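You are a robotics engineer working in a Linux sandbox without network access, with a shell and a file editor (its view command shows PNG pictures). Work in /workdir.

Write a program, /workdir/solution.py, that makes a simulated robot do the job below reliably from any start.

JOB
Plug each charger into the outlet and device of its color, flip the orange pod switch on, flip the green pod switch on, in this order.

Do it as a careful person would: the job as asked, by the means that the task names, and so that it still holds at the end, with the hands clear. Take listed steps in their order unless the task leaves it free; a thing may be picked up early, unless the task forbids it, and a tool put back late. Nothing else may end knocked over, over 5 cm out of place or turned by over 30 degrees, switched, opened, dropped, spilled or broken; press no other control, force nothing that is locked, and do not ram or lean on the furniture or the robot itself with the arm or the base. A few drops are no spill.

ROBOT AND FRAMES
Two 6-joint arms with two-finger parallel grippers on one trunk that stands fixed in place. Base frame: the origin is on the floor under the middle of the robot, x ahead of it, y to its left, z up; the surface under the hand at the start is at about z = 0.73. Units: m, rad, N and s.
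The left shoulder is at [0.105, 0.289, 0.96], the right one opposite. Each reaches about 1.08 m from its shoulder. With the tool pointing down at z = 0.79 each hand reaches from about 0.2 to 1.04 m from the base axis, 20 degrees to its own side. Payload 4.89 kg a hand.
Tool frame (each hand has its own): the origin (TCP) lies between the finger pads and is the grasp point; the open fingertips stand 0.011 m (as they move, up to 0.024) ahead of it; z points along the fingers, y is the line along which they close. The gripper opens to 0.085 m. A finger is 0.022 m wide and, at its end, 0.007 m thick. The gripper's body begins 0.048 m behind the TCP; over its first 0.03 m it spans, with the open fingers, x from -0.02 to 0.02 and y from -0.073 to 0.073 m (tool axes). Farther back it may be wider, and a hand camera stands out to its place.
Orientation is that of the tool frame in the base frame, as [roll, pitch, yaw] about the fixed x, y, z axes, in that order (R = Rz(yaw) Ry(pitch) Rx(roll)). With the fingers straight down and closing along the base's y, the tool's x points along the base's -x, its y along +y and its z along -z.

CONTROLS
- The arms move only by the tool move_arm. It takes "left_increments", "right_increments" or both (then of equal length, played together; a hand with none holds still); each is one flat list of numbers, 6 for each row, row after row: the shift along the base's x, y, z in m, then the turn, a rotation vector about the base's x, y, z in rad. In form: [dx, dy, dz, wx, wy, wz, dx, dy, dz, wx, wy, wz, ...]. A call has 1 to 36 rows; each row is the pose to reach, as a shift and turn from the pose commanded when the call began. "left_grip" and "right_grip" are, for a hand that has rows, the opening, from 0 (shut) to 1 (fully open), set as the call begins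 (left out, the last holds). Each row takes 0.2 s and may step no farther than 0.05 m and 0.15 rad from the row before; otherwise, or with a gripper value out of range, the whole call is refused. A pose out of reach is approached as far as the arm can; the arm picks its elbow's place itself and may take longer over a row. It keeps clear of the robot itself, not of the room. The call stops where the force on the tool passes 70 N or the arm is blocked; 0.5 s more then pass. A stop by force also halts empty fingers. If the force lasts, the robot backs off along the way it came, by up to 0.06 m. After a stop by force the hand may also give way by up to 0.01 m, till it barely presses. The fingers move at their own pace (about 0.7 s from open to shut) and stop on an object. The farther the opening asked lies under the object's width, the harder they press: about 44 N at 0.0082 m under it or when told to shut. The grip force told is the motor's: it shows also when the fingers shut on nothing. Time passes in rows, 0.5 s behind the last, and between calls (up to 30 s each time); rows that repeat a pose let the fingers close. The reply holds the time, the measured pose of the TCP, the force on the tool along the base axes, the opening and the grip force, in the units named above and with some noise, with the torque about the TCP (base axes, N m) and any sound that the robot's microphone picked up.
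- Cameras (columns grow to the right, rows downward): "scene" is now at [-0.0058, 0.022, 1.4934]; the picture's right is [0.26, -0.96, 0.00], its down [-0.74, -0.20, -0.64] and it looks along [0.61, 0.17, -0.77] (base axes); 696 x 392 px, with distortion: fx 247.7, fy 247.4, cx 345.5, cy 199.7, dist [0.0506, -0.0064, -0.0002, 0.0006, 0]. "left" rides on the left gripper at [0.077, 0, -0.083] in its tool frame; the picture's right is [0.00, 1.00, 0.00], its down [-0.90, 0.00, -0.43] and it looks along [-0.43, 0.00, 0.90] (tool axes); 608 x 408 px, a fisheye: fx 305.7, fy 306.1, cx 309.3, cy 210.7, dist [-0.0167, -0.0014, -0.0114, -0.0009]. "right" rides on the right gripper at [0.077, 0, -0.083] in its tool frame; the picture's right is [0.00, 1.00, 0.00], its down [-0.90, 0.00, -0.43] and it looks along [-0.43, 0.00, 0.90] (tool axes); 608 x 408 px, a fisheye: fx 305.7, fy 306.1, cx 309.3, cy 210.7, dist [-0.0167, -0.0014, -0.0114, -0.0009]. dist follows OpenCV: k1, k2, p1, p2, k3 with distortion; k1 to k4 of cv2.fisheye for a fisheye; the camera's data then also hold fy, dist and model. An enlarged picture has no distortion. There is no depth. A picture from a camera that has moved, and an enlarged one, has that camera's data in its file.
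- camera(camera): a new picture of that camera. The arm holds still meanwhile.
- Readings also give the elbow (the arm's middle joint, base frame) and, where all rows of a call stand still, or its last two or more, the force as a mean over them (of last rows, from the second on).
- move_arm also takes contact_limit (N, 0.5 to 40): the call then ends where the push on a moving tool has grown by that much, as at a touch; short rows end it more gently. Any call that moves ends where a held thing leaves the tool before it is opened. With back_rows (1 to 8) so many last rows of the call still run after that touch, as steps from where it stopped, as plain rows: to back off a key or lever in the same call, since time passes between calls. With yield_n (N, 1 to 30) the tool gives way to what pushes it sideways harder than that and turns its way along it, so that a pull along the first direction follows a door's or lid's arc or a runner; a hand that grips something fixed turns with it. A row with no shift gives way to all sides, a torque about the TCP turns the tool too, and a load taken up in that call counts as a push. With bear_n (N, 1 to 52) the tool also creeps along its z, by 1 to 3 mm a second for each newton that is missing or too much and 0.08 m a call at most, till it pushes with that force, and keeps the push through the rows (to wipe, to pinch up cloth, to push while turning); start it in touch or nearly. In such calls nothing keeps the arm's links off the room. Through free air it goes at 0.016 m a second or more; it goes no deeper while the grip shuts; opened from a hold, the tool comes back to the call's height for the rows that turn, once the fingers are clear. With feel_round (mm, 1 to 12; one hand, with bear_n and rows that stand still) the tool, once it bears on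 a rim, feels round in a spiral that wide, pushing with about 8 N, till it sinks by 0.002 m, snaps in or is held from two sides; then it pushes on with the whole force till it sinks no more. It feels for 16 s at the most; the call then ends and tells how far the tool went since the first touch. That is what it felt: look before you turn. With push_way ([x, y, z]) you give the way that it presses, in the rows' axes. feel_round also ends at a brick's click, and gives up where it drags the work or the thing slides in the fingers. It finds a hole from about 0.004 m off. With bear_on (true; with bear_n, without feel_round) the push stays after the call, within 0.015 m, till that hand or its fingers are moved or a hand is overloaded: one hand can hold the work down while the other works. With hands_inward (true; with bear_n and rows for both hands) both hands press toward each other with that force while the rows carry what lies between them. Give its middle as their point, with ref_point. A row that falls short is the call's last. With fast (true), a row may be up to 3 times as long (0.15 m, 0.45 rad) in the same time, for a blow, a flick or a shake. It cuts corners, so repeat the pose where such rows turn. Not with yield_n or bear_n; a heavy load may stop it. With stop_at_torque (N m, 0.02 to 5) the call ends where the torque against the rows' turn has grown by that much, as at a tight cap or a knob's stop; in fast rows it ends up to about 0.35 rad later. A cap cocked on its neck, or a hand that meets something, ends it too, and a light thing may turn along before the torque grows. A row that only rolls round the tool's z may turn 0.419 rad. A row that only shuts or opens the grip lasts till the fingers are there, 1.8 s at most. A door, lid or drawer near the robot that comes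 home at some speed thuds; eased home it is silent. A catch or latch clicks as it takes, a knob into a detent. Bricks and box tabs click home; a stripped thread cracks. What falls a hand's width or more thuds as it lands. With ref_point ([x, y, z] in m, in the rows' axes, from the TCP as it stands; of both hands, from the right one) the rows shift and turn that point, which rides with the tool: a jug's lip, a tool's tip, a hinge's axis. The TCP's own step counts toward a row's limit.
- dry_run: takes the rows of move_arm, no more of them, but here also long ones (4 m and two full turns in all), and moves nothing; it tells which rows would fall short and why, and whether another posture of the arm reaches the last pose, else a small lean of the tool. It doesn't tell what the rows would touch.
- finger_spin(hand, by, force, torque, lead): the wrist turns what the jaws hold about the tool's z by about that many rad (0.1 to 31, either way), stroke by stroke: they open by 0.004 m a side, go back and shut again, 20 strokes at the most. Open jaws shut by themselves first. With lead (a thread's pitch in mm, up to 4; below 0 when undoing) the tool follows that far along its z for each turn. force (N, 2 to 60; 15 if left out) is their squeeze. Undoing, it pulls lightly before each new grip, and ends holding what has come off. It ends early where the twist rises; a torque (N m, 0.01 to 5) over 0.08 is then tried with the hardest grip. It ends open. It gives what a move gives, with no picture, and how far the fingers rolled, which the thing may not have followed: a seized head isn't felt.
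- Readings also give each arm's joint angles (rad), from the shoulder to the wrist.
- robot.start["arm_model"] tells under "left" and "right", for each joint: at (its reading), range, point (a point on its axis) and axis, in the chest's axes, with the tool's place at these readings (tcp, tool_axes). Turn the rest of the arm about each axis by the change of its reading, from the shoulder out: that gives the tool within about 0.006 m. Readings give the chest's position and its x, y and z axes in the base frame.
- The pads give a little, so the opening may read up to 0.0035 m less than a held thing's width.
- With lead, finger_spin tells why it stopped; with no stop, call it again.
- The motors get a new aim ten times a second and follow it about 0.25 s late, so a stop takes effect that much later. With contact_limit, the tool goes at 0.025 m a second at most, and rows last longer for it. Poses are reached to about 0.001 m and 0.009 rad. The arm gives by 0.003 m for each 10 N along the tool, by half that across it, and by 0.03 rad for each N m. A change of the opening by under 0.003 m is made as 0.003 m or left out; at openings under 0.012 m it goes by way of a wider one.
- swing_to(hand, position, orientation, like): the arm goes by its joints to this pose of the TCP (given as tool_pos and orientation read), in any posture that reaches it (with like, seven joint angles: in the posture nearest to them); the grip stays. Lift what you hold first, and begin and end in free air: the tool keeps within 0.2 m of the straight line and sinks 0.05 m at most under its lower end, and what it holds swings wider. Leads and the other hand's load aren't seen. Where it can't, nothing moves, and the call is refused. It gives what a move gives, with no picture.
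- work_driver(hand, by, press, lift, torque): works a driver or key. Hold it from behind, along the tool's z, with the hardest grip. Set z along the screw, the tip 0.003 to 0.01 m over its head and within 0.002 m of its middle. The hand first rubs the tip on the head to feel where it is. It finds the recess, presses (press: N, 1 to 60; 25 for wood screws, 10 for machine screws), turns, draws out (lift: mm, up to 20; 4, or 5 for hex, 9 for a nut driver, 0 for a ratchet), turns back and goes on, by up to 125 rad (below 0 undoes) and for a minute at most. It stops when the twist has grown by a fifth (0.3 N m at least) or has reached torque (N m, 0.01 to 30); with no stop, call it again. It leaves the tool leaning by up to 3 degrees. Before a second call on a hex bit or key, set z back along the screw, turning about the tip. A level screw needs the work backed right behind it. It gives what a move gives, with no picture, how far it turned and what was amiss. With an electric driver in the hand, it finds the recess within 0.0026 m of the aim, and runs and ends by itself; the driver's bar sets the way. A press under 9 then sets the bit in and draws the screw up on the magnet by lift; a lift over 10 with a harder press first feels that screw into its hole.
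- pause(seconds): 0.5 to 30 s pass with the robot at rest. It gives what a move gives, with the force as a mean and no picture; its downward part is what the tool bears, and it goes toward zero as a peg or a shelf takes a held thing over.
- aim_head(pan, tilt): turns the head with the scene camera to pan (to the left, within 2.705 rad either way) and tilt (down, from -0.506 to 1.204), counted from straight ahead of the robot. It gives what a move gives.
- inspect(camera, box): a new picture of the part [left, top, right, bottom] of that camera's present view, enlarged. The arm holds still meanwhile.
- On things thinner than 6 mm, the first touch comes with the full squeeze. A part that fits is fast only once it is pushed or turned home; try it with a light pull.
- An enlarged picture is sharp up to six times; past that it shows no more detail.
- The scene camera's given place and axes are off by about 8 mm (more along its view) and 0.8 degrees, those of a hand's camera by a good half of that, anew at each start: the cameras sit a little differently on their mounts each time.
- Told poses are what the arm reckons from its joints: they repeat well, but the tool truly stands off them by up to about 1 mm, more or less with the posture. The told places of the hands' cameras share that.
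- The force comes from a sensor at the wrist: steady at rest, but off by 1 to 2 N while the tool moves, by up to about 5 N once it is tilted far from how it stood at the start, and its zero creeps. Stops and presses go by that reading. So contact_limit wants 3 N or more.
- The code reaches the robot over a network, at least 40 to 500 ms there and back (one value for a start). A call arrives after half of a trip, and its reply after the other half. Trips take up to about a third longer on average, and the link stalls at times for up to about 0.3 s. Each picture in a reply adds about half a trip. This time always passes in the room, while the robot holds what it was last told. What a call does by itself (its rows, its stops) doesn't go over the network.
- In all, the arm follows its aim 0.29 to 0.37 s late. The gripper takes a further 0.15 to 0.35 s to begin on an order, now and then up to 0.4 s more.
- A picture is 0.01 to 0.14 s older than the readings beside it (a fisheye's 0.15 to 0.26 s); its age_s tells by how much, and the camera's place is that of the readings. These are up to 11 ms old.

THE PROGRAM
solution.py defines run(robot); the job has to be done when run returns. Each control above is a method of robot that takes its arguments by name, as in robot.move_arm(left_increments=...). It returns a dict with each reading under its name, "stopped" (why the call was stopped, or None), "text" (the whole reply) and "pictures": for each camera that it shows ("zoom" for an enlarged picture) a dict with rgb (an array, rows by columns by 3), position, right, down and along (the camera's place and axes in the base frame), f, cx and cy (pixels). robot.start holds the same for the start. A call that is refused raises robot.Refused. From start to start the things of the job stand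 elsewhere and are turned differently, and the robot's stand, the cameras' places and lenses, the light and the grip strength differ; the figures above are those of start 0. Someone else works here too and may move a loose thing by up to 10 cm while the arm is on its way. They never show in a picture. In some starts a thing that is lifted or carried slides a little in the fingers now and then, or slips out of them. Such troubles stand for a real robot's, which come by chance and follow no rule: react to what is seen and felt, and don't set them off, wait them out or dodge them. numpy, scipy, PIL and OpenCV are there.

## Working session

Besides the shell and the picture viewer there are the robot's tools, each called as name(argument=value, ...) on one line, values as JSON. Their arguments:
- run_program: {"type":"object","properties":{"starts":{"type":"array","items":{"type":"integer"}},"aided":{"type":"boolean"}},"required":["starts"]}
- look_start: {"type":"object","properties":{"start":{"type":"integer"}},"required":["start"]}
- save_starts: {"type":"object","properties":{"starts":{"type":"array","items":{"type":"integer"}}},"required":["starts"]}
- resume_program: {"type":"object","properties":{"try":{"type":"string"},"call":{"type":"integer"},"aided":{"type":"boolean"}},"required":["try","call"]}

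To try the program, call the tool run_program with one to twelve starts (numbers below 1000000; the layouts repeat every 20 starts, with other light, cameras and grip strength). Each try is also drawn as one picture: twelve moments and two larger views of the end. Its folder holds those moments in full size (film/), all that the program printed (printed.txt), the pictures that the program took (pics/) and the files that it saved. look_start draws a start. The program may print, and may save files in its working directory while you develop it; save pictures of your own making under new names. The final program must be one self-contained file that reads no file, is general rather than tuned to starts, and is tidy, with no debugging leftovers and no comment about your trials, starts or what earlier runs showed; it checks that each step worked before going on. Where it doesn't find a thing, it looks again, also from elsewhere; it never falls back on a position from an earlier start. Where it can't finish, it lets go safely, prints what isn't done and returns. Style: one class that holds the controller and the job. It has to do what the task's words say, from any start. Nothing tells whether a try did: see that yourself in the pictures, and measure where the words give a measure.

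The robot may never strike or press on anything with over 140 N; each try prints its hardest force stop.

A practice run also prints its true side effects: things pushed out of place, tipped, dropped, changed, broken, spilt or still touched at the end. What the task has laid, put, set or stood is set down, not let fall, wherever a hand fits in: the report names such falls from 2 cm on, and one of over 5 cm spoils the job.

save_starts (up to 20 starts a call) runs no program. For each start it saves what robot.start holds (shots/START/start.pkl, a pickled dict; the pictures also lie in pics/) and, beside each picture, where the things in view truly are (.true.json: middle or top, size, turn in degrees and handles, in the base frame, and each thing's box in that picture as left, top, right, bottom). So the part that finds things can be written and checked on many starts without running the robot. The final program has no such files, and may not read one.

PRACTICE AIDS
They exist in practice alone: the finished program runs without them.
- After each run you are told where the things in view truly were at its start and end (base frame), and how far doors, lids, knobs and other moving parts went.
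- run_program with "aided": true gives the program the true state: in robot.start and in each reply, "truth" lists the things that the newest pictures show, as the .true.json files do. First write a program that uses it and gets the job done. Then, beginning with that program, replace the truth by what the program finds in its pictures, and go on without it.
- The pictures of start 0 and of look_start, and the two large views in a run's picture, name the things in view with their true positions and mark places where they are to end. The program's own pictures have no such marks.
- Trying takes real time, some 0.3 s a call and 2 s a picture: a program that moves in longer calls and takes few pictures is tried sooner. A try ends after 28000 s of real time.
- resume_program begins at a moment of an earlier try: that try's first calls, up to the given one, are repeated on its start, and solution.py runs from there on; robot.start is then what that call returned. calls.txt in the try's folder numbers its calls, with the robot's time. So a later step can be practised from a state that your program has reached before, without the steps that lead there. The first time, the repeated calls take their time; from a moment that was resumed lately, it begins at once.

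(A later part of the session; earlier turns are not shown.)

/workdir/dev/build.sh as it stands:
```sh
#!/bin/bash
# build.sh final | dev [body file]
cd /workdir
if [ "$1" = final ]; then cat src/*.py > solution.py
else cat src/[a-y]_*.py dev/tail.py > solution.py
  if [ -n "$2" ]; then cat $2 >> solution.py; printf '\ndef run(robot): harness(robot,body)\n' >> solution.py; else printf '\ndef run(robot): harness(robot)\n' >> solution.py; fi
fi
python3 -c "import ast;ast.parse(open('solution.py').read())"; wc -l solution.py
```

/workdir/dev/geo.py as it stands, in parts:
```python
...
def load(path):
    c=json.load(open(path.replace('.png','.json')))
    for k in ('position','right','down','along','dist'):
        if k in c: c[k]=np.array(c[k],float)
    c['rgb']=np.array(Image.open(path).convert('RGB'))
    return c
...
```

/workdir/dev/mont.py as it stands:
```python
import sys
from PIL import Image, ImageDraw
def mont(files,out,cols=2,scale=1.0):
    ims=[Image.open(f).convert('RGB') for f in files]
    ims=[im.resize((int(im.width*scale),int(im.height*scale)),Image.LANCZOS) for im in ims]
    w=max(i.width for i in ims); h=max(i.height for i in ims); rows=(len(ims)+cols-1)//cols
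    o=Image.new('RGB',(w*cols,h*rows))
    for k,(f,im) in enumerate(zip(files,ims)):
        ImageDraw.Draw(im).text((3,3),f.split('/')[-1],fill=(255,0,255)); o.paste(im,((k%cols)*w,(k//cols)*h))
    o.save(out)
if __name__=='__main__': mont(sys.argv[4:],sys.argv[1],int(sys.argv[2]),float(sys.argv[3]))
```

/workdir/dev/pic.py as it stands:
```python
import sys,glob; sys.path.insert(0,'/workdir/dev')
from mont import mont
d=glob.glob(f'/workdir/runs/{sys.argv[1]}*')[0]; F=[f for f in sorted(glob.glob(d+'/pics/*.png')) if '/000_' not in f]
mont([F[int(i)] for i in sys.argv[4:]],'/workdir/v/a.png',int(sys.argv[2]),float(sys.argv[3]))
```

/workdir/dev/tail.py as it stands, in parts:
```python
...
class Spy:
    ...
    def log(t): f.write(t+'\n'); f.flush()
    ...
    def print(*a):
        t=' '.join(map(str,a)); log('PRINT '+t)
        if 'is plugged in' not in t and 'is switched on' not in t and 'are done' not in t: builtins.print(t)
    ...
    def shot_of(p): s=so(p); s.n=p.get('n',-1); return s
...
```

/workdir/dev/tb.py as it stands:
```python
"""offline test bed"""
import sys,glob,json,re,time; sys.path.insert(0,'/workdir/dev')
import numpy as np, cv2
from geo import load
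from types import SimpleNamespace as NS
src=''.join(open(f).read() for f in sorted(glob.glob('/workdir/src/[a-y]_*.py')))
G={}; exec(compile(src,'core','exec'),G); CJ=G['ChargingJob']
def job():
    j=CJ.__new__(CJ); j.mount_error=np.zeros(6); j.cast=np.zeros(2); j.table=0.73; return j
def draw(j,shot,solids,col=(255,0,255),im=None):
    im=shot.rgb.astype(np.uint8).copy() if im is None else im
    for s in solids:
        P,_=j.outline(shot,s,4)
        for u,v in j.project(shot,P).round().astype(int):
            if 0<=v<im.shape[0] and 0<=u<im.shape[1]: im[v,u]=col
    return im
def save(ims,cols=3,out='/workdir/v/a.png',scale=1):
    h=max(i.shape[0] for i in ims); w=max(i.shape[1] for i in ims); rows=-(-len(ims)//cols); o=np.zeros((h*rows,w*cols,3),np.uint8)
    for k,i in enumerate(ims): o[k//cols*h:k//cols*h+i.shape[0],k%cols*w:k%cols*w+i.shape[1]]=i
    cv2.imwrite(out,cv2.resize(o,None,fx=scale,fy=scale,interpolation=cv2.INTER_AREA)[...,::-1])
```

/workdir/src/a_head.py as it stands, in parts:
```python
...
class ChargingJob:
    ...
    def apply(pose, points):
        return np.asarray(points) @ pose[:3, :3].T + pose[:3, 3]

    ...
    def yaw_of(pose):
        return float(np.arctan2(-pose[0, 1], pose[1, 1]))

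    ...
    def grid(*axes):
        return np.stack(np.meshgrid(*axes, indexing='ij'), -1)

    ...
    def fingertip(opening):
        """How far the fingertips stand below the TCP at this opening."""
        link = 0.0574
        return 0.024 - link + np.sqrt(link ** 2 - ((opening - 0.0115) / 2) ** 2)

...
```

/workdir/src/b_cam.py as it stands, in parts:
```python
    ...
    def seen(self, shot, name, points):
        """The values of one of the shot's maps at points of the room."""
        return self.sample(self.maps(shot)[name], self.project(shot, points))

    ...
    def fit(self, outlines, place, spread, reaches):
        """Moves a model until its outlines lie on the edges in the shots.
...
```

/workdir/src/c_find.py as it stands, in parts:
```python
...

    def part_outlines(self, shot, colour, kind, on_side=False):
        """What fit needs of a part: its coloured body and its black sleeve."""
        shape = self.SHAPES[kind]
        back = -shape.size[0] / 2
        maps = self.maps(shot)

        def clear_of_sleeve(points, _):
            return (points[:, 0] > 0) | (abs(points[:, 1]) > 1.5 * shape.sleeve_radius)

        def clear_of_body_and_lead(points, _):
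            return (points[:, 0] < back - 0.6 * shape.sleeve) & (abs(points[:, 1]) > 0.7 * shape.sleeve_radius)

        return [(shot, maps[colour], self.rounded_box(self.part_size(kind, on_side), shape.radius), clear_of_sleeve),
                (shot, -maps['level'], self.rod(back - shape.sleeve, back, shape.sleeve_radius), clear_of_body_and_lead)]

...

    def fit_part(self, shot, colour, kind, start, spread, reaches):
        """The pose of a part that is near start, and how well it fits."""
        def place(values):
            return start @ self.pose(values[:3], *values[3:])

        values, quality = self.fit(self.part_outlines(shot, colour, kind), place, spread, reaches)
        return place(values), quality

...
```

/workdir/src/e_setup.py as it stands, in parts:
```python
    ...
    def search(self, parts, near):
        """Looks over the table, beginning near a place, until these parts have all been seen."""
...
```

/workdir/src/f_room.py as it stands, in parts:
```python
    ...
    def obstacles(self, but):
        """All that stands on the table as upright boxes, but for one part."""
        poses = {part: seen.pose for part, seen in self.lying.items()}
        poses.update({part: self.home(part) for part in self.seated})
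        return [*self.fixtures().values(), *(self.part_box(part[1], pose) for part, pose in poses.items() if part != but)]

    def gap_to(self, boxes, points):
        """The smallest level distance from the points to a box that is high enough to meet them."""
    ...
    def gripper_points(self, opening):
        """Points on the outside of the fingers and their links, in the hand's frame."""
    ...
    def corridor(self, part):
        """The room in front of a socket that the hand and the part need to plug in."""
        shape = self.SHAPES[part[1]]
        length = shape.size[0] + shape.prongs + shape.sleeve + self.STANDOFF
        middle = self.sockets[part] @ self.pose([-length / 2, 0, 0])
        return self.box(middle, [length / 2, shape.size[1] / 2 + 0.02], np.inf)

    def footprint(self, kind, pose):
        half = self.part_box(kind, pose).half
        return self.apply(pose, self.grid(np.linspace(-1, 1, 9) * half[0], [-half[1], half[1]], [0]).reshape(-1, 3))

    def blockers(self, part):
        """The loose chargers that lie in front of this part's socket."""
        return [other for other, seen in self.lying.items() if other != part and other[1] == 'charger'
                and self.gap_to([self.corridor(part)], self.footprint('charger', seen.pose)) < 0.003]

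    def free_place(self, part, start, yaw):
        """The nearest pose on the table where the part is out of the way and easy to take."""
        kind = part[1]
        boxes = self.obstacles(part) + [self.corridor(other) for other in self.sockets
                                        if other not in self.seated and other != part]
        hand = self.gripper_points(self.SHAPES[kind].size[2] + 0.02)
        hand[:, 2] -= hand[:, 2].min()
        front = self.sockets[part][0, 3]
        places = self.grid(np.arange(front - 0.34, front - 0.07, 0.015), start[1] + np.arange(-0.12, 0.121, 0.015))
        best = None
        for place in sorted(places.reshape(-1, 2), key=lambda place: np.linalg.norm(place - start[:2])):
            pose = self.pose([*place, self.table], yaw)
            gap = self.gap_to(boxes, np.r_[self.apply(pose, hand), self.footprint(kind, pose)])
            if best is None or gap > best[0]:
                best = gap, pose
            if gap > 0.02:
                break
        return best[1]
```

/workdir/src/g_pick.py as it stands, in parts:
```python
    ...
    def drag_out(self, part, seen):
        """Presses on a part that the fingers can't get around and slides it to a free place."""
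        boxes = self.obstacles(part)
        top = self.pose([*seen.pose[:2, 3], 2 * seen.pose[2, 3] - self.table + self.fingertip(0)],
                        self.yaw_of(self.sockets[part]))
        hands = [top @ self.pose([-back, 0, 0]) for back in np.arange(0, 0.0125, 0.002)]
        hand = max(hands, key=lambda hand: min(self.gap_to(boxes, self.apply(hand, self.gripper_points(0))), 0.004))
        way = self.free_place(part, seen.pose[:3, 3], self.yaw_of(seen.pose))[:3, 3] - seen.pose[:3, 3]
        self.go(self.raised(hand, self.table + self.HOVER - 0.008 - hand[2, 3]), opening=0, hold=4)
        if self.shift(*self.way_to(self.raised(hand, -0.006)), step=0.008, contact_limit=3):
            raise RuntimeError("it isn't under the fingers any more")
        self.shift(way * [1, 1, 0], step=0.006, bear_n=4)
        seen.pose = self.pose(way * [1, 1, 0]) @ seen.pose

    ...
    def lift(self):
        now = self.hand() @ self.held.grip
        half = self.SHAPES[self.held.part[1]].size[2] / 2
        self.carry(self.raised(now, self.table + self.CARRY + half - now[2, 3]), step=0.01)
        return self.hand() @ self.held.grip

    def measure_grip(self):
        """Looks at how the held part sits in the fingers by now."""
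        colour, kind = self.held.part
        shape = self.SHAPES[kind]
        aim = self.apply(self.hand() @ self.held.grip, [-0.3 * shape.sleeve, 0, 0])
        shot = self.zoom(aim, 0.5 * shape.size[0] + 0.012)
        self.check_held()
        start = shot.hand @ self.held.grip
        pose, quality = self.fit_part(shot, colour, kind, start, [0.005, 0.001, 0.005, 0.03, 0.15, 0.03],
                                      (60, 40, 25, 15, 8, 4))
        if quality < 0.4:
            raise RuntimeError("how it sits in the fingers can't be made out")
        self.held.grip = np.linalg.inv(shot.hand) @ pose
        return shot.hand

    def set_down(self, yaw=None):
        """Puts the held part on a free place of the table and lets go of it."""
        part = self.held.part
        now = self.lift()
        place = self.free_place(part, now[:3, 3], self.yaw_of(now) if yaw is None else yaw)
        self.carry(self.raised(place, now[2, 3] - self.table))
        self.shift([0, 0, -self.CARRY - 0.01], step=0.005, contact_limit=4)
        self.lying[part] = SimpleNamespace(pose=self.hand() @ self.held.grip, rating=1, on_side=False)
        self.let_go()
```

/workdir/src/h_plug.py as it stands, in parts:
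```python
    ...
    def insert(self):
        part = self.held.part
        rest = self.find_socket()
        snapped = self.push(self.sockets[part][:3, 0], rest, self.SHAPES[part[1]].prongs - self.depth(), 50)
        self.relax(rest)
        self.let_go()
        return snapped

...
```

View /workdir/v/a.png

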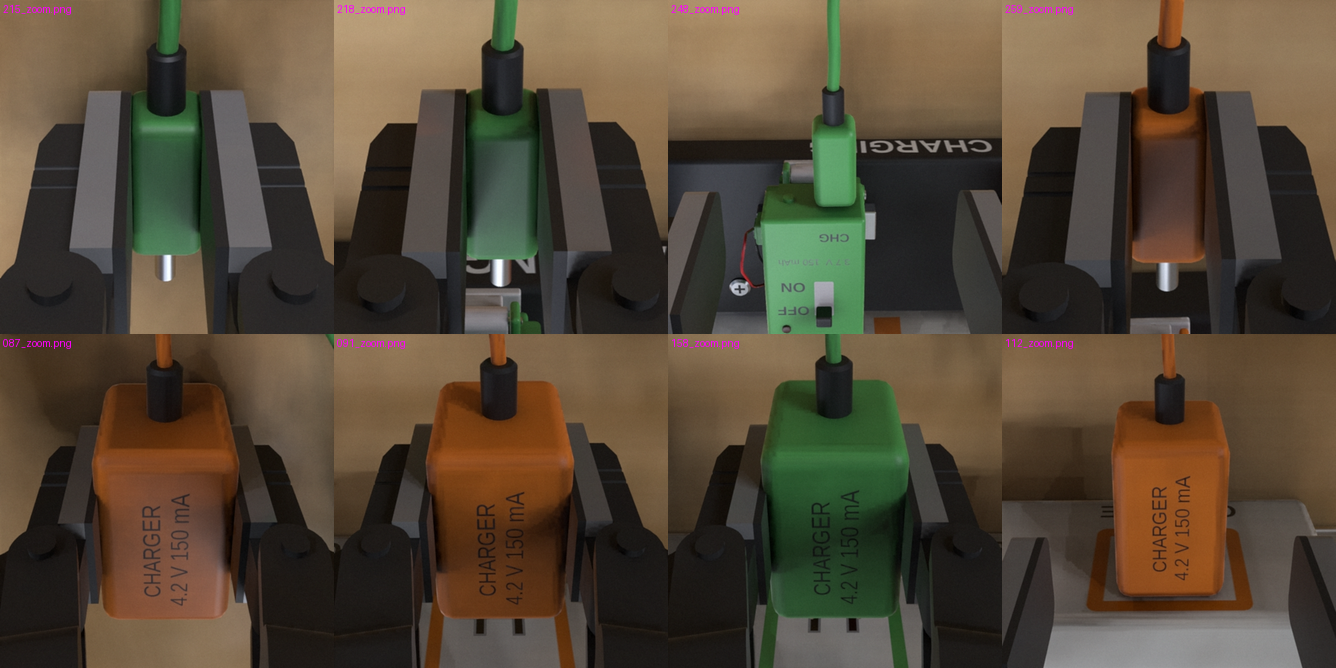

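```bash
cd /workdir; python3 - <<'E'
p='src/c_find.py'; s=open(p).read()
s=s.replace('''    def part_outlines(self, shot, colour, kind, on_side=False):
        """What fit needs of a part: its coloured body and its black sleeve."""''','''    def part_outlines(self, shot, colour, kind, on_side=False, held=False):
        """What fit needs of a part: its coloured body, where no finger shades it, and its black sleeve."""''')
s=s.replace('''        def clear_of_sleeve(points, _):
            return (points[:, 0] > 0) | (abs(points[:, 1]) > 1.5 * shape.sleeve_radius)
''','''        def clear_of_sleeve(points, normals):
            shaded = held & (abs(normals[:, 0]) > 0.4) & (points[:, 0] > -0.018)
            return ~shaded & ((points[:, 0] > 0) | (abs(points[:, 1]) > 1.5 * shape.sleeve_radius))
''')
s=s.replace("def fit_part(self, shot, colour, kind, start, spread, reaches):","def fit_part(self, shot, colour, kind, start, spread, reaches, held=False):")
s=s.replace("self.fit(self.part_outlines(shot, colour, kind), place, spread, reaches)","self.fit(self.part_outlines(shot, colour, kind, held=held), place, spread, reaches)")
open(p,'w').write(s)
p='src/g_pick.py'; s=open(p).read()
s=s.replace("""[0.005, 0.001, 0.005, 0.03, 0.15, 0.03],
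                                      (60, 40, 25, 15, 8, 4))""","""[0.003, 0.0005, 0.001, 0.005, 0.05, 0.005],
                                      (60, 40, 25, 15, 8, 4), held=True)""")
s=s.replace("self.free_place(part, seen.pose[:3, 3], self.yaw_of(seen.pose))[:3, 3]","self.free_place(part, seen.pose, sliding=True)[:3, 3]")
s=s.replace('''    def set_down(self, yaw=None):
        """Puts the held part on a free place of the table and lets go of it."""
        part = self.held.part
        now = self.lift()
        place = self.free_place(part, now[:3, 3], self.yaw_of(now) if yaw is None else yaw)
''','''    def set_down(self):
        """Puts the held part on a free place of the table, turned for an easy grasp, and lets go of it."""
        part = self.held.part
        now = self.lift()
        place = self.free_place(part, self.pose(now[:3, 3], np.clip(self.yaw_of(now), -1.3, 1.3)))
''')
open(p,'w').write(s)
p='src/f_room.py'; s=open(p).read()
s=s[:s.index("    def free_place")]+'''    def free_place(self, part, start, sliding=False):
        """The nearest pose on the table where the part is easy to take and, if it must wait, out of the way."""
        kind = part[1]
        boxes = self.obstacles(part)
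        lanes = [self.corridor(other) for other in self.sockets if other not in self.seated and self.blockers(part)]
        opening = self.SHAPES[kind].size[1] + 0.011
        hand = self.gripper_points(opening) + [-0.003, 0, self.fingertip(opening) + 0.002]
        outline = self.footprint(kind, np.eye(4))
        leeway = min(self.gap_to(boxes, self.footprint(kind, start)) - 0.001, 0.004)

        def room(way):
            pose = self.pose([*start[:2, 3] + way, self.table], self.yaw_of(start))
            ground = self.apply(pose, outline)
            gap = min(self.gap_to(boxes, self.apply(pose, hand)), self.gap_to(boxes + lanes, ground), 0.012)
            if sliding and self.gap_to(boxes, np.concatenate([ground - [*way * share, 0]
                                                              for share in np.linspace(0, 1, 8)])) < leeway:
                gap -= 0.02
            return gap, pose

        ways = self.grid(np.arange(-0.2, 0.061, 0.01), np.arange(-0.12, 0.121, 0.01)).reshape(-1, 2)
        front = self.sockets[part][0, 3]
        ways = [way for way in sorted(ways, key=np.linalg.norm) if -0.42 < start[0, 3] + way[0] - front < -0.04]
        return max(map(room, ways), key=lambda option: option[0], default=(0, start))[1]
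'''
open(p,'w').write(s)
E
dev/build.sh dev
```

```text
1205 solution.py
```

run_program(starts=[61,62,63], aided=true)

```text
start 61: the program ran to its end; ended at 797 s after 523 calls; force stops 0; side effects: none; picture: runs/010_start61/film.png
truly, at the start (base frame, m): orange charger lead middle [0.62, 0.227, 0.733]; orange charger middle [0.67, 0.482, 0.747], turned -24.0 degrees; orange charger plug middle [0.621, -0.022, 0.736], turned -168.0 degrees; green charger lead middle [0.568, 0.329, 0.733]; green charger middle [0.597, 0.575, 0.747], turned -19.0 degrees; green charger plug middle [0.589, 0.093, 0.736], turned -163.0 degrees; blue charger lead middle [0.453, 0.263, 0.733]; blue charger middle [0.497, 0.495, 0.747], turned -23.0 degrees; blue charger plug middle [0.46, 0.038, 0.736], turned -167.0 degrees; yellow gear middle [0.624, -0.192, 0.752], turned -90.0 degrees
truly, at the end (base frame, m): orange charger lead middle [0.629, 0.418, 0.753]; orange charger middle [0.698, 0.584, 0.772], turned -89.0 degrees; orange charger plug middle [0.67, 0.236, 0.736], turned -110.0 degrees; green charger lead middle [0.577, 0.33, 0.738]; green charger middle [0.698, 0.5, 0.772], turned -90.0 degrees; green charger plug middle [0.589, 0.093, 0.736], turned -163.0 degrees; blue charger lead middle [0.534, 0.273, 0.738]; blue charger middle [0.698, 0.415, 0.772], turned -90.0 degrees; blue charger plug middle [0.46, 0.056, 0.736], turned 175.0 degrees
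truly, parts that move: orange pod switch slides from 0 (shut) to 6 (open) mm: -0 at the start, -0 to -0 on the way, -0 at the end; green pod switch slides from 0 (shut) to 6 (open) mm: -0 at the start, -0 to -0 on the way, -0 at the end
orange plug: the prongs don't find the socket; trying again
orange plug: the prongs don't find the socket; trying again
orange plug: the prongs don't find the socket; trying again
orange plug: the prongs don't find the socket; trying again
orange plug: the prongs don't find the socket; trying again
orange plug: the prongs don't find the socket; trying again
stopping: the orange plug won't go in
seated 3 switched []

start 62: the program ran to its end; ended at 1159 s after 714 calls; force stops 0; side effects: none; picture: runs/010_start62/film.png
truly, at the start (base frame, m): orange charger lead middle [0.643, 0.255, 0.733]; orange charger middle [0.661, 0.515, 0.747], turned -17.0 degrees; orange charger plug middle [0.676, 0.009, 0.736], turned -161.0 degrees; green charger lead middle [0.557, 0.3, 0.733]; green charger middle [0.58, 0.547, 0.747], turned -18.0 degrees; green charger plug middle [0.583, 0.065, 0.736], turned -162.0 degrees; blue charger lead middle [0.491, 0.291, 0.733]; blue charger middle [0.51, 0.526, 0.747], turned -17.0 degrees; blue charger plug middle [0.521, 0.068, 0.736], turned -161.0 degrees; yellow gear middle [0.624, -0.192, 0.752], turned -90.0 degrees; receiver module middle [0.678, -0.2, 0.755], turned -90.0 degrees; drive housing middle [0.525, -0.27, 0.751], turned -90.0 degrees
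truly, at the end (base frame, m): orange charger lead middle [0.654, 0.41, 0.764]; orange charger middle [0.698, 0.584, 0.772], turned -89.0 degrees; orange charger plug middle [0.705, 0.236, 0.776], turned -91.0 degrees; green charger lead middle [0.607, 0.327, 0.745]; green charger middle [0.697, 0.499, 0.771], turned -89.0 degrees; green charger plug middle [0.706, 0.156, 0.776], turned -91.0 degrees; blue charger lead middle [0.607, 0.257, 0.738]; blue charger middle [0.697, 0.415, 0.771], turned -90.0 degrees; blue charger plug middle [0.67, 0.047, 0.736], turned -142.0 degrees
truly, parts that move: orange pod switch slides from 0 (shut) to 6 (open) mm: -0 at the start, -0 to -0 on the way, -0 at the end; green pod switch slides from 0 (shut) to 6 (open) mm: -0 at the start, -0 to -0 on the way, -0 at the end
green plug: the prongs don't find the socket; trying again
green plug: the prongs don't find the socket; trying again
blue plug: the prongs don't find the socket; trying again
blue plug: the prongs don't find the socket; trying again
blue plug: the prongs don't find the socket; trying again
blue plug: the prongs don't find the socket; trying again
blue plug: the prongs don't find the socket; trying again
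blue plug: the prongs don't find the socket; trying again
stopping: the blue plug won't go in
seated 5 switched []

start 63: the program ran to its end; ended at 777 s after 497 calls; force stops 0; side effects: none; picture: runs/010_start63/film.png
truly, at the start (base frame, m): orange charger lead middle [0.639, 0.313, 0.733]; orange charger middle [0.661, 0.572, 0.747], turned -18.0 degrees; orange charger plug middle [0.665, 0.066, 0.736], turned -162.0 degrees; green charger lead middle [0.557, 0.25, 0.733]; green charger middle [0.58, 0.497, 0.747], turned -18.0 degrees; green charger plug middle [0.583, 0.015, 0.736], turned -162.0 degrees; blue charger lead middle [0.426, 0.155, 0.733]; blue charger middle [0.403, 0.39, 0.747], turned -7.0 degrees; blue charger plug middle [0.495, -0.059, 0.736], turned -151.0 degrees; yellow gear middle [0.624, -0.242, 0.752], turned -90.0 degrees; receiver module middle [0.678, -0.25, 0.755], turned -90.0 degrees; white gear middle [0.624, -0.31, 0.752], turned -90.0 degrees; battery pack middle [0.678, -0.31, 0.756], turned -90.0 degrees; drive housing middle [0.525, -0.32, 0.751], turned -90.0 degrees; red shaft gear middle [0.624, -0.378, 0.77], turned -90.0 degrees; drive motor middle [0.678, -0.37, 0.755], turned -90.0 degrees
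truly, at the end (base frame, m): orange charger lead middle [0.655, 0.358, 0.763]; orange charger middle [0.698, 0.534, 0.772], turned -89.0 degrees; orange charger plug middle [0.706, 0.186, 0.776], turned -90.0 degrees; green charger lead middle [0.606, 0.276, 0.745]; green charger middle [0.696, 0.449, 0.771], turned -89.0 degrees; green charger plug middle [0.706, 0.106, 0.776], turned -90.0 degrees; blue charger lead middle [0.619, 0.181, 0.745]; blue charger middle [0.698, 0.365, 0.771], turned -90.0 degrees; blue charger plug middle [0.706, -0.01, 0.762], turned -90.0 degrees; orange pod switch middle [0.754, 0.182, 0.789], slid to -0.0 (shut 0.0, open 0.006); red shaft gear middle [0.624, -0.378, 0.77], turned -90.0 degrees; drive housing middle [0.525, -0.32, 0.751], turned -90.0 degrees
truly, parts that move: red mailer right inner wall turns from 90 (shut) to 0 (open) degrees: 0 at the start, 0 to 0 on the way, 0 at the end; orange pod switch slides from 0 (shut) to 6 (open) mm: -0 at the start, -0 to -0 on the way, -0 at the end; green pod switch slides from 0 (shut) to 6 (open) mm: -0 at the start, -0 to -0 on the way, -0 at the end
green plug: the prongs don't find the socket; trying again
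green plug: the prongs don't find the socket; trying again
green plug: the prongs don't find the socket; trying again
green plug: the prongs don't find the socket; trying again
stopping: the switch of the orange pod was not found
seated 6 switched []
```

```bash
cd /workdir; for s in 61 62 63; do python3 dev/lg.py 010_start$s | grep "plug (<\|PRINT.*plug:" | cut -c1-130 | head -9;  tail -1 runs/010_start$s/log.txt | grep -o "([a-z]* plug)=<[^>]*>" | tr '\n' ' '; echo; done
```

```text
273 fit_part pic44 orange plug (<[598.5 209.4 735.2] ypr[-74.4 1.3 0.0]> 1) T[599 211 736] y-164.0 t90
280 fit_part pic45 orange plug (<[667.3 236.6 778.0] ypr[-0.5 -0.2 0.3]> 0.8378) T[667 237 778] y-91.0 t91
325 PRINT orange plug: the prongs don't find the socket; trying again
351 fit_part pic48 orange plug (<[670.5 235.3 735.5] ypr[-20.2 1.5 0.0]> 0.7632) T[670 236 736] y-110.0 t90
359 fit_part pic49 orange plug (<[667.8 235.7 778.2] ypr[-0.6 -0.7 -0.0]> 0.8108) T[668 236 779] y-90.0 t92
404 PRINT orange plug: the prongs don't find the socket; trying again
430 fit_part pic52 orange plug (<[670.1 234.6 735.0] ypr[-20.3 1.2 0.0]> 0.641) T[670 235 736] y-110.0 t90
438 fit_part pic53 orange plug (<[667.6 236.8 778.9] ypr[-0.4 -0.2 0.2]> 0.8378) T[667 237 779] y-90.0 t91
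484 PRINT orange plug: the prongs don't find the socket; trying again

253 fit_part pic37 orange plug (<[633.8 198.6 735.9] ypr[-57.4 1.8 0.0]> 1) T[633 200 736] y-147.0 t90
260 fit_part pic38 orange plug (<[668.9 236.2 779.1] ypr[-0.5 -1.1 -0.1]> 0.7949) T[668 236 779] y-91.0 t92
298 fit_part pic39 orange plug (<[706.8 236.1 777.0] ypr[0.5 0.0 -0.0]> 0.6753) T[705 236 776] y-90.0 t90
315 fit_part pic41 green plug (<[579.5 87.7 736.0] ypr[-72.6 1.2 -0.0]> 0.9487) T[579 89 736] y-162.0 t90
322 fit_part pic42 green plug (<[668.0 155.7 778.4] ypr[-0.4 -0.7 -0.2]> 0.9487) T[666 156 778] y-90.0 t92
373 PRINT green plug: the prongs don't find the socket; trying again
399 fit_part pic45 green plug (<[670.5 156.0 736.5] ypr[-18.2 1.5 0.0]> 0.7895) T[669 157 736] y-108.0 t90
407 fit_part pic46 green plug (<[669.4 155.8 778.9] ypr[0.1 -0.9 -0.3]> 0.9211) T[668 156 779] y-90.0 t92
455 PRINT green plug: the prongs don't find the socket; trying again

255 fit_part pic39 orange plug (<[639.2 153.2 735.8] ypr[-59.0 1.5 -0.1]> 1) T[639 154 736] y-149.0 t90
262 fit_part pic40 orange plug (<[667.7 186.6 778.8] ypr[-0.3 -0.7 -0.2]> 0.8158) T[666 187 779] y-90.0 t91
290 fit_part pic41 orange plug (<[706.4 186.2 776.5] ypr[-0.2 0.0 0.1]> 0.6582) T[706 186 776] y-90.0 t91
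307 fit_part pic43 green plug (<[580.6 31.8 736.3] ypr[-76.5 1.2 -0.0]> 1) T[580 33 736] y-166.0 t90
314 fit_part pic44 green plug (<[668.0 106.3 778.3] ypr[-0.4 -0.4 -0.2]> 1) T[667 106 778] y-91.0 t91
359 PRINT green plug: the prongs don't find the socket; trying again
385 fit_part pic47 green plug (<[669.9 106.0 736.0] ypr[-17.6 1.1 -0.0]> 1) T[669 106 736] y-108.0 t90
393 fit_part pic48 green plug (<[667.8 106.9 779.8] ypr[-0.1 -0.3 -0.4]> 1) T[667 107 780] y-90.0 t91
444 PRINT green plug: the prongs don't find the socket; trying again
```

```bash
cd /workdir; grep -h "^= fit_port" runs/010_start6?/log.txt | sed 's/.*) \(orange\|green\|blue\).*->/\1/' ; python3 dev/lg.py 010_start61 280 303 m | cut -c1-150;  python3 dev/lg.py 010_start62 260 292 m | cut -c1-150 | tail -18
```

```text
orange (<[719.6, 236.0, 775.4] ypr[-0.1, 0.0, 0.0]> 1)
green (<[718.3, 156.3, 776.9] ypr[-0.1, 0.0, 0.0]> 1)
blue (<[718.0, 39.7, 763.0] ypr[-0.1, 0.0, 0.0]> 1)
orange (<[720.4, 236.2, 777.0] ypr[-0.1, 0.0, 0.0]> 1)
green (<[720.3, 156.2, 777.3] ypr[-0.1, 0.0, 0.0]> 1)
blue (<[720.6, 39.6, 763.4] ypr[-0.1, 0.0, 0.0]> 1)
orange (<[720.0, 186.3, 776.5] ypr[0.0, 0.0, 0.0]> 1)
green (<[719.9, 106.4, 776.7] ypr[0.0, 0.0, 0.0]> 0.8833)
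blue (<[719.4, -10.1, 763.3] ypr[0.0, 0.0, 0.0]> 1)
280 fit_part pic45 orange plug (<[667.3 236.6 778.0] ypr[-0.5 -0.2 0.3]> 0.8378) T[667 237 778] y-91.0 t91
282   #169 t260 d[18.2 -0.1 -0.0 -4.3 4.0 0.2]  p[0.6801 0.2365 0.7976] o[-3.141 0.014 3.133] F[-0.6 -0.1 -0.5] w0.012  
285   #170 t262 d[8.9 -0.3 -2.6 -0.1 -3.0 0.2]  p[0.6892 0.2359 0.7947] o[-3.137 0.024 3.133] F[-0.7 0.3 -0.9] w0.012  
286   #171 t264 d[-0.2 0.3 0.3 4.0 6.9 0.3]  p[0.6893 0.236 0.7958] o[3.141 0.012 3.133] F[-0.2 0.0 -0.9] w0.012  
287   #172 t265 d[-0.3 0.2 -0.8 -1.3 -5.0 0.2]  p[0.6887 0.2369 0.7945] o[3.141 0.014 3.133] F[-1.1 0.4 -0.5] w0.012  
288   #173 t267 d[9.4 -0.1 -0.0 0.0 0.0 0.0] {contact_limit: 8} p[0.693 0.2362 0.7954] o[3.141 0.016 3.131] F[-0.1 -0.9 1.6] w0.012 stopped in row 4 (
289   #174 t268 d[-4.0 0.0 0.0 0.0 0.0 0.0]  p[0.6889 0.2367 0.7941] o[3.142 0.012 3.133] F[0.3 0.5 -0.3] w0.012  
290   #175 t269 d[0.1 -0.5 2.3 -0.3 -5.0 0.2]  p[0.6889 0.2366 0.7964] o[3.138 0.021 3.133] F[-0.1 0.1 -0.2] w0.012  
291   #176 t271 d[0.1 -0.4 -0.0 -4.3 4.0 0.2]  p[0.6892 0.2359 0.797] o[-3.136 0.025 3.133] F[0.3 0.3 0.0] w0.012  
292   #177 t272 d[-0.2 0.3 -0.6 5.0 7.9 0.3]  p[0.6886 0.2358 0.7961] o[-3.141 0.012 -3.141] F[-0.3 0.0 -0.2] w0.012  
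293   #178 t274 d[9.5 -0.1 -0.0 0.0 0.0 0.0] {contact_limit: 8} p[0.6952 0.236 0.7956] o[-3.141 0.005 3.14] F[-1.4 0.2 -1.0] w0.012 stopped in row 5 (
294   #179 t275 d[-5.9 0.0 0.0 0.0 0.0 0.0]  p[0.6894 0.2359 0.7956] o[-3.141 0.005 3.14] F[0.0 0.1 -0.5] w0.012  
295   #180 t277 d[-0.4 0.3 -2.0 -0.2 -12.0 -6.8]  p[0.6889 0.2363 0.7943] o[-3.14 0.025 3.131] F[-0.3 0.1 -0.7] w0.012  
296   #181 t278 d[0.1 -0.1 -0.7 1.0 7.9 2.3]  p[0.6889 0.2361 0.7933] o[3.138 0.014 3.131] F[0.1 -0.2 -0.6] w0.012  
297   #182 t280 d[9.2 -0.1 -0.0 0.0 0.0 0.0] {contact_limit: 8} p[0.6929 0.2363 0.7936] o[3.138 0.007 3.131] F[-0.7 0.0 -1.1] w0.012 stopped in row 5 
298   #183 t281 d[-3.7 0.0 0.0 0.0 0.0 0.0]  p[0.6895 0.2362 0.7936] o[-3.141 0.016 3.131] F[-0.5 -0.1 -0.4] w0.012  
299   #184 t283 d[-0.5 1.4 1.4 -0.1 -1.0 2.2]  p[0.6887 0.2377 0.7951] o[-3.141 0.016 3.131] F[-0.4 -0.5 -1.1] w0.012  
300   #185 t284 d[9.4 -0.1 -0.0 0.0 0.0 0.0] {contact_limit: 8} p[0.6925 0.2379 0.7954] o[3.14 0.014 3.131] F[-1.5 0.3 -1.2] w0.012 stopped in row 5 (
301   #186 t286 d[-3.4 0.0 0.0 0.0 0.0 0.0]  p[0.6897 0.2375 0.7947] o[3.14 0.016 3.131] F[-0.4 0.1 0.0] w0.012  
302   #187 t287 d[-0.7 -2.7 0.3 -2.3 -1.0 2.2]  p[0.6887 0.2348 0.7956] o[-3.141 0.016 3.131] F[-0.2 0.3 -0.6] w0.012  
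303   #188 t289 d[0.3 -0.0 -0.6 -0.1 -1.0 2.2]  p[0.6888 0.2348 0.7946] o[-3.141 0.016 3.14] F[-0.7 -0.6 -0.8] w0.012  
271   #161 t257 d[-0.4 0.0 0.7 0.1 4.5 1.3]  p[0.6899 0.236 0.799] o[3.133 0.002 -3.138] F[0.2 0.5 -0.5] w0.0119  
272   #162 t259 d[9.8 0.0 0.0 0.0 0.0 0.0] {contact_limit: 8} p[0.6943 0.2355 0.7991] o[3.131 -0.003 -3.138] F[-0.6 0.3 -1.0] w0.0119 stopped in row 5
273   #163 t260 d[-3.5 -0.0 -0.0 0.0 0.0 0.0]  p[0.6913 0.2358 0.7988] o[3.132 0.008 -3.138] F[0.9 0.1 0.0] w0.0119  
274   #164 t262 d[-0.7 0.2 -2.8 -2.9 -1.5 1.2]  p[0.6905 0.2357 0.7959] o[3.132 0.008 -3.138] F[0.6 0.3 0.4] w0.0119  
275   #165 t263 d[9.1 0.0 0.0 0.0 0.0 0.0] {contact_limit: 8} p[0.694 0.2359 0.7969] o[3.134 0.01 -3.138] F[0.4 -0.6 1.2] w0.0119 stopped in row 4 (le
276   #166 t264 d[-3.5 -0.0 -0.0 0.0 0.0 0.0]  p[0.6903 0.2358 0.7959] o[3.132 0.008 -3.138] F[0.3 0.3 -0.3] w0.0119  
277   #167 t266 d[0.3 1.6 1.5 -2.9 -1.5 1.2]  p[0.6907 0.2372 0.7978] o[3.133 0.009 -3.129] F[0.8 0.2 -0.4] w0.0119  
278   #168 t267 d[-0.1 0.2 -0.4 -1.9 -0.5 -7.7]  p[0.6908 0.2372 0.7978] o[3.138 0.002 -3.138] F[0.3 0.7 -1.1] w0.0119  
279   #169 t269 d[-0.2 0.2 -0.4 3.1 -7.5 1.3]  p[0.6898 0.238 0.7968] o[3.14 0.014 -3.138] F[-0.1 0.1 -1.0] w0.0119  
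280   #170 t271 d[9.7 0.0 0.0 0.0 0.0 0.0] {contact_limit: 8} p[0.6966 0.2364 0.7967] o[-3.142 0.012 3.138] F[-1.0 -4.4 -0.9] w0.0119 stopped in row 5
283   #171 t272 d[3.0 0.0 0.0 0.0 0.0 0.0]  p[0.6966 0.2363 0.7967] o[-3.142 0.01 3.142] F[-7.1 -4.9 0.5] w0.0119  
284   #172 t273 d[3.0 0.0 0.0 0.0 0.0 0.0]  p[0.6979 0.2361 0.7971] o[-3.142 0.005 3.142] F[-13.3 -3.8 1.6] w0.0119  
285   #173 t275 d[2.3 0.0 0.0 0.0 0.0 0.0]  p[0.6985 0.2363 0.7972] o[-3.142 0.002 -3.141] F[-17.4 -3.7 2.2] w0.0119  
286   #174 t276 d[2.0 0.0 0.0 0.0 0.0 0.0]  p[0.702 0.2362 0.7971] o[3.14 0.004 -3.141] F[-13.6 -3.3 1.8] w0.0119  [heard: snap]
287 < push True
289   #175 t277 d[-3.0 -0.8 0.6 0.0 0.0 0.0]  p[0.7019 0.2362 0.7969] o[3.14 0.012 -3.14] F[-5.1 -2.7 -0.6] w0.0119  
290   #176 t278 d[-1.1 -0.6 0.1 0.0 0.0 0.0]  p[0.7019 0.2361 0.7968] o[3.14 0.012 -3.14] F[-1.9 -2.1 -3.0] w0.0119  
291   #177 t280 d[-0.4 -0.5 -0.4 0.0 0.0 0.0]  p[0.7018 0.2361 0.7968] o[3.138 0.017 -3.138] F[-0.1 -0.4 -1.1] w0.0119  
```

```bash
cd /workdir; cat > dev/pushes.py <<'E'
import sys,glob,re
for d in sorted(sum((glob.glob(f'/workdir/runs/{a}*') for a in sys.argv[1:]),[])):
    L=open(d+'/log.txt').read().split('\n'); on=False; part=''
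    for l in L:
        m=re.match(r'> (examine|switch_on) \(\(?([\w ]+)',l)
        if m: part=m[2]
        if l.startswith('> push'): on=True; o=[]
        elif l.startswith('< push'): on=False; print(d[-11:],part,' '.join(o),l.split()[2])
        elif on and l.startswith('  #'):
            m=re.search(r'p\[([\d.]+),.*F\[([-\d.]+),',l); o.append(f'{float(m[1])*1e3%100:.1f}:{-float(m[2]):.0f}')
E
python3 dev/pushes.py 009 010; grep -h -m1 -A3 "> take" runs/010_start6?/calls.txt | head -3; grep -n "spot_knobs\|fit_knob" runs/010_start63/log.txt | cut -c1-200
```

```text
009_start60 orange charger 81.6:12 85.9:8 86.8:16 87.5:24 88.2:30 89.5:30 92.9:28 True
009_start60 blue charger 83.0:8 85.9:8 87.1:15 88.2:22 88.3:28 89.7:29 92.9:25 True
009_start60 green charger 82.4:11 85.3:10 86.0:17 87.4:23 87.5:32 88.7:36 88.7:42 88.8:46 92.0:40 True
009_start60 green plug 97.4:9 98.1:11 99.0:15 99.3:17 0.7:18 2.7:16 True
010_start61 orange charger 82.0:12 86.0:9 86.9:15 87.5:23 87.9:30 88.9:33 89.0:39 89.0:43 93.6:35 True
010_start61 green charger 72.5:11 75.9:9 77.4:14 78.2:23 78.7:29 79.3:32 79.5:37 84.0:29 True
010_start61 blue charger 81.5:10 84.7:8 86.2:13 86.7:18 87.8:25 88.3:29 91.9:21 True
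010_start62 orange charger 75.5:11 79.2:8 79.9:15 80.8:23 81.9:28 82.1:31 85.9:26 True
010_start62 green charger 83.4:11 86.2:11 87.6:16 88.2:23 89.7:29 90.0:34 90.0:40 91.5:38 92.4:39 92.6:46 92.8:49 93.1:54 True
010_start62 blue charger 82.8:7 85.7:7 87.3:11 88.5:18 89.7:20 91.7:20 92.7:22 True
010_start62 orange plug 96.6:7 97.9:13 98.5:17 2.0:14 True
010_start62 green plug 97.4:8 98.9:14 0.0:19 0.4:22 3.5:15 True
010_start63 orange charger 75.2:12 79.0:9 79.9:17 80.5:23 81.2:30 82.5:35 86.2:26 True
010_start63 green charger 81.0:8 84.7:8 86.5:13 87.0:19 87.4:23 87.8:29 88.6:32 88.7:38 90.9:35 91.0:42 91.5:44 True
010_start63 blue charger 82.1:11 85.6:8 86.8:15 87.5:21 88.4:28 88.4:31 88.5:38 92.7:30 True
010_start63 orange plug 96.0:9 97.3:14 98.1:17 0.1:17 2.1:16 True
010_start63 green plug 95.6:9 97.0:15 97.5:18 98.5:23 2.1:16 True
010_start63 blue plug 95.2:9 96.7:14 97.2:17 97.7:21 1.8:15 True
741:= spot_knobs (pic66 orange <[745.0, 186.2, 786.5] ypr[-0.2, 0.0, 0.0]>) -> ()
742:= spot_knobs (pic67 orange <[745.0, 186.2, 786.5] ypr[-0.2, 0.0, 0.0]>) -> ()
747:= spot_knobs (pic68 orange <[745.0, 186.2, 786.5] ypr[-0.2, 0.0, 0.0]>) -> ()
748:= spot_knobs (pic69 orange <[745.0, 186.2, 786.5] ypr[-0.2, 0.0, 0.0]>) -> ([0.755, 0.1829, 0.7893])
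753:= spot_knobs (pic70 orange <[745.0, 186.2, 786.5] ypr[-0.2, 0.0, 0.0]>) -> ()
754:= spot_knobs (pic71 orange <[745.0, 186.2, 786.5] ypr[-0.2, 0.0, 0.0]>) -> ()
```

```bash
cd /workdir; python3 - <<'E'
import re
for d,part in (('010_start62','green charger'),('010_start61','orange charger'),('010_start62','blue charger')):
    L=open(f'runs/{d}/log.txt').read().split('\n'); cur='';on=False
    for l in L:
        m=re.match(r'> examine \(\(([\w ]+)',l)
        if m: cur=m[1]
        if l.startswith('> push') and cur==part: on=True; print(d,part)
        elif l.startswith('< push'): on=False
        elif on: print(re.search(r'p\[.*?F\[.*?\]',l)[0].replace(',',''))
E
python3 dev/pic.py 010_start63 3 0.6 66 67 69
```

```text
010_start62 green charger
p[0.6834 0.4996 0.7837] o[3.138 -0.005 3.135] F[-11.2 1.4 -1.0]
p[0.6862 0.4996 0.7837] o[3.138 -0.007 3.136] F[-10.7 0.7 -1.1]
p[0.6876 0.4994 0.7836] o[3.138 -0.009 3.136] F[-16.0 1.1 0.0]
p[0.6882 0.4996 0.7839] o[3.138 -0.012 3.137] F[-23.3 2.3 1.6]
p[0.6897 0.4996 0.7837] o[3.138 -0.016 3.136] F[-29.0 1.3 2.6]
p[0.69 0.4996 0.7837] o[3.138 -0.014 3.138] F[-33.5 1.1 3.9]
p[0.69 0.4996 0.7838] o[3.138 -0.018 3.138] F[-39.9 0.2 5.7]
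p[0.6915 0.4995 0.7836] o[3.138 -0.016 3.14] F[-38.5 0.2 3.7]
p[0.6924 0.4992 0.7831] o[3.138 -0.012 -3.14] F[-39.3 -0.3 2.9]
p[0.6926 0.4992 0.7831] o[3.138 -0.019 -3.14] F[-45.6 -0.9 4.5]
p[0.6928 0.4992 0.7831] o[3.138 -0.024 -3.14] F[-49.2 -0.7 5.1]
p[0.6931 0.4994 0.7829] o[3.138 -0.03 -3.14] F[-53.5 0.1 5.3]
010_start61 orange charger
p[0.682 0.5841 0.7841] o[-3.131 -0.004 3.138] F[-12.2 -2.0 0.4]
p[0.686 0.5841 0.7839] o[-3.131 -0.005 3.14] F[-9.4 -1.1 -1.1]
p[0.6869 0.5839 0.7842] o[-3.131 -0.007 -3.141] F[-15.2 0.6 0.6]
p[0.6875 0.5839 0.7844] o[-3.131 -0.01 3.142] F[-22.8 0.9 2.0]
p[0.6879 0.5841 0.7845] o[-3.129 -0.016 3.14] F[-30.0 -1.2 3.2]
p[0.6889 0.5842 0.7841] o[-3.131 -0.014 3.14] F[-33.4 -0.8 4.5]
p[0.689 0.5842 0.7843] o[-3.131 -0.019 3.14] F[-38.7 -1.8 4.7]
p[0.689 0.5842 0.7843] o[-3.131 -0.019 -3.142] F[-43.2 -0.9 7.4]
p[0.6936 0.5841 0.7842] o[-3.131 -0.021 3.138] F[-34.8 0.4 3.5]
010_start62 blue charger
p[0.6828 0.4145 0.7847] o[3.134 -0.011 3.138] F[-7.3 0.5 -0.9]
p[0.6857 0.4144 0.7848] o[3.134 -0.011 3.138] F[-6.7 0.4 -2.4]
p[0.6873 0.4145 0.7849] o[3.135 -0.014 3.138] F[-11.4 0.1 -0.5]
p[0.6885 0.4143 0.7847] o[3.135 -0.016 3.138] F[-17.5 0.9 0.9]
p[0.6897 0.4146 0.7848] o[3.135 -0.019 3.138] F[-20.5 -1.0 1.1]
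p[0.6917 0.4144 0.7847] o[3.135 -0.017 3.14] F[-19.9 0.7 0.5]
p[0.6927 0.4144 0.7845] o[3.135 -0.019 3.138] F[-21.5 0.7 0.9]
```

View /workdir/v/a.png

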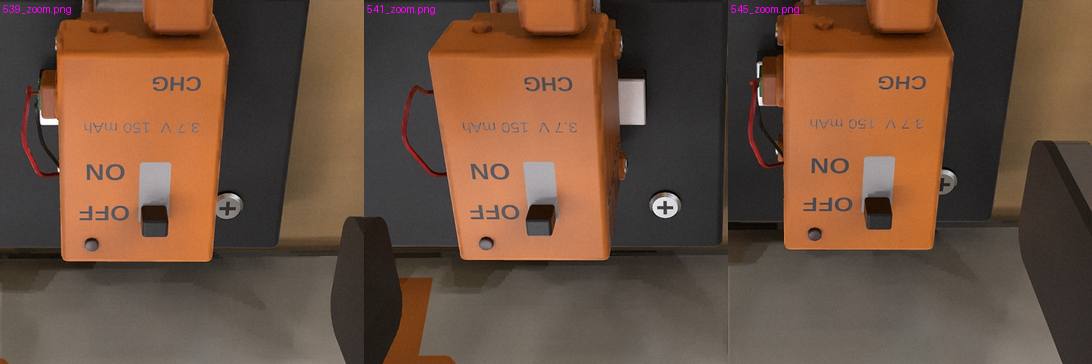

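```bash
cd /workdir; cat > dev/rl.py <<'E'
"""load recorded fits"""
import pickle,glob,sys; sys.path.insert(0,'/workdir/dev')
from tb import *
def recs(prefix,name):
    for d in sorted(glob.glob(f'/workdir/runs/{prefix}*')):
        try: R=pickle.load(open(d+'/rec.pkl','rb'))
        except Exception: continue
        F=[f for f in sorted(glob.glob(d+'/pics/*.png')) if '/000_' not in f]
        for r in R:
            if r['name']!=name: continue
            j=job(); j.mount_error=r['mount']; j.cast=r['cast']; j.table=r['table']; j.sockets=r['sockets']; j.held=r['held']
            def res(x):
                if isinstance(x,tuple) and len(x)==2 and isinstance(x[0],str) and x[0]=='pic':
                    s=j.shot_of(load(F[x[1]])); s.n=x[1]; return s
                if isinstance(x,(list,tuple)): return type(x)(map(res,x))
                return x
            yield d.split('/')[-1],j,res(r['args']),r['out']
E
cat > dev/t2.py <<'E'
from rl import *
import itertools
for pre in ('008','009','010'):
  D={}
  for name in ('fit_outlet','fit_port'):
    for d,j,a,o in recs(pre,name):
        p=o[0][:3,3]*1e3; h=42 if name=='fit_outlet' else 46 if a[1]!='blue' else 32.5
        D.setdefault(d,[]).append(f'({p[0]-720:+.1f} {(p[1]+0.5)%1-0.5:+.1f} {p[2]-730-h:+.1f})')
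  for d in D: print(d,*D[d])
for d,j,a,o in list(recs('010_start63','spot_knobs'))[:2]:
    s=a[0]; k=j.pose([0.7543,0.1824,0.7865]); xs=np.arange(-0.012,0.008,0.001)
    t=j.seen(s,'chroma',j.apply(k,np.c_[xs,0*xs,0*xs]))@np.float32(j.HUES['orange']); print(np.round(t,1)); print(j.seen(s,'level',j.apply(k,np.c_[xs,0*xs,0*xs])).round())
E
cd dev; python3 t2.py
```

```text
008_start41 (+0.2 +0.2 -0.2) (+0.7 +0.0 -0.8) (-0.0 +0.1 -0.1) (-0.1 -0.3 +0.1) (+0.8 -0.3 -1.0) (-0.4 +0.3 +0.2)
009_start60 (+0.8 +0.1 -0.4) (+0.3 -0.1 -0.2) (+0.6 +0.2 -0.6) (+0.5 +0.1 -0.6) (-0.1 -0.1 -0.2) (-0.0 +0.4 -0.4)
010_start61 (-0.4 +0.1 +0.1) (-0.2 +0.2 -0.5) (-0.7 +0.3 -0.2) (-0.4 +0.0 -0.6) (-1.7 +0.3 +0.9) (-2.0 -0.3 +0.5)
010_start62 (+0.8 -0.2 +0.7) (+1.3 -0.4 +0.2) (+0.5 -0.4 +1.0) (+0.4 +0.2 +1.0) (+0.3 +0.2 +1.3) (+0.6 -0.4 +0.9)
010_start63 (-0.0 -0.1 +0.5) (+0.1 -0.2 +0.3) (-0.2 -0.0 +0.5) (+0.0 -0.0 +0.4) (-0.0 +0.3 +0.5) (-0.1 +0.4 +0.7) (-0.6 -0.1 +0.8)
[ 0.5 -0.1 -0.1 -0.1 -0.  -0.  -0.1 -0.  -0.  -0.   0.3  0.6  0.5  0.4
 -0.  -0.1 -0.1 -0.   0.6  0.6]
[195. 174. 173. 173. 174. 170. 164. 153. 145. 121.  55.  41.  41.  38.
  51.  66.  67.  66. 194. 197.]
[ 0.4 -0.1 -0.1 -0.1 -0.1 -0.1 -0.1 -0.  -0.  -0.   0.2  0.8  0.7  0.6
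 -0.  -0.1 -0.1 -0.1  0.4  0.5]
[206. 177. 176. 176. 174. 172. 167. 157. 149. 117.  68.  37.  37.  35.
  56.  86.  84.  83. 195. 200.]
```

```bash
cd /workdir/dev; cat > t3.py <<'E'
from rl import *
from scipy.spatial.transform import Rotation as Ro
D={'plug':[],'charger':[]}
for pre in ('009','010'):
  seen={}
  for d,j,a,o in recs(pre,'fit_part'):
    s,c,k,start=a[:4]
    if s.hand[2,3]<0.765 and seen.get((d,c,k),0)<2:
        seen[d,c,k]=seen.get((d,c,k),0)+1; D[k].append((j,s,c,start))
def ev(k,**ch):
    sh=CJ.SHAPES[k]; old=dict(vars(sh)); vars(sh).update(ch); R=[]
    for j,s,c,start in D[k]:
        st=j.pose([*start[:2,3],0.73+sh.size[2]/2],j.yaw_of(start))
        p,q=j.fit_part(s,c,k,st,[0.005,0.0005,0.005,0.005,0.15,0.005],(60,40,25,15,8,4),held=True)
        r=np.linalg.inv(st)@p; R.append([r[0,3]*1e3,r[2,3]*1e3,Ro.from_matrix(p[:3,:3]).as_euler('xyz',degrees=True)[1],q])
    vars(sh).update(old); R=np.array(R); print(k,ch,len(R),'mean',R.mean(0).round(2),'sd',R.std(0).round(2))
ev('plug'); ev('plug',radius=0.002); ev('plug',radius=0.003); ev('plug',sleeve=0.0104);ev('plug',sleeve=0.0096); ev('plug',sleeve_radius=0.0029)
ev('charger'); ev('charger',radius=0.0035); ev('charger',sleeve=0.0124); ev('charger',sleeve_radius=0.0039)
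j,s,c,start=D['plug'][3]; ims=[]
for j,s,c,start in D['plug'][::5][:2]:
    p,q=j.fit_part(s,c,'plug',start,[0.003,0.0005,0.0001,0.005,0.001,0.005],(60,40,25,15,8,4),held=True)
    ims.append(draw(j,s,[j.apply(p,o[2]) for o in j.part_outlines(s,c,'plug')])[40:540,180:430])
save(ims,2,scale=1.5)
E
python3 t3.py
```

```text
plug {} 14 mean [ 2.07 -1.97 -0.59  0.99] sd [0.54 0.49 0.82 0.02]
plug {'radius': 0.002} 14 mean [ 2.23 -2.39 -0.11  0.97] sd [0.57 0.58 0.83 0.02]
plug {'radius': 0.003} 14 mean [ 2.05 -1.68 -1.23  1.  ] sd [0.56 0.54 0.82 0.01]
plug {'sleeve': 0.0104} 14 mean [ 2.48 -2.29  0.25  0.98] sd [0.57 0.56 0.81 0.01]
plug {'sleeve': 0.0096} 14 mean [ 1.66 -1.64 -1.49  1.  ] sd [0.53 0.46 0.85 0.01]
plug {'sleeve_radius': 0.0029} 14 mean [ 0.53 -0.08  1.54  1.  ] sd [0.63 0.53 0.92 0.01]
charger {} 12 mean [ 0.79 -0.42  0.37  0.92] sd [0.48 0.39 0.7  0.05]
charger {'radius': 0.0035} 12 mean [ 1.39 -1.14  0.26  0.94] sd [0.49 0.42 0.42 0.05]
charger {'sleeve': 0.0124} 12 mean [ 0.77 -0.42  0.28  0.89] sd [0.47 0.37 1.09 0.04]
charger {'sleeve_radius': 0.0039} 12 mean [ 0.78 -0.4   0.45  0.94] sd [0.49 0.41 0.58 0.04]
```

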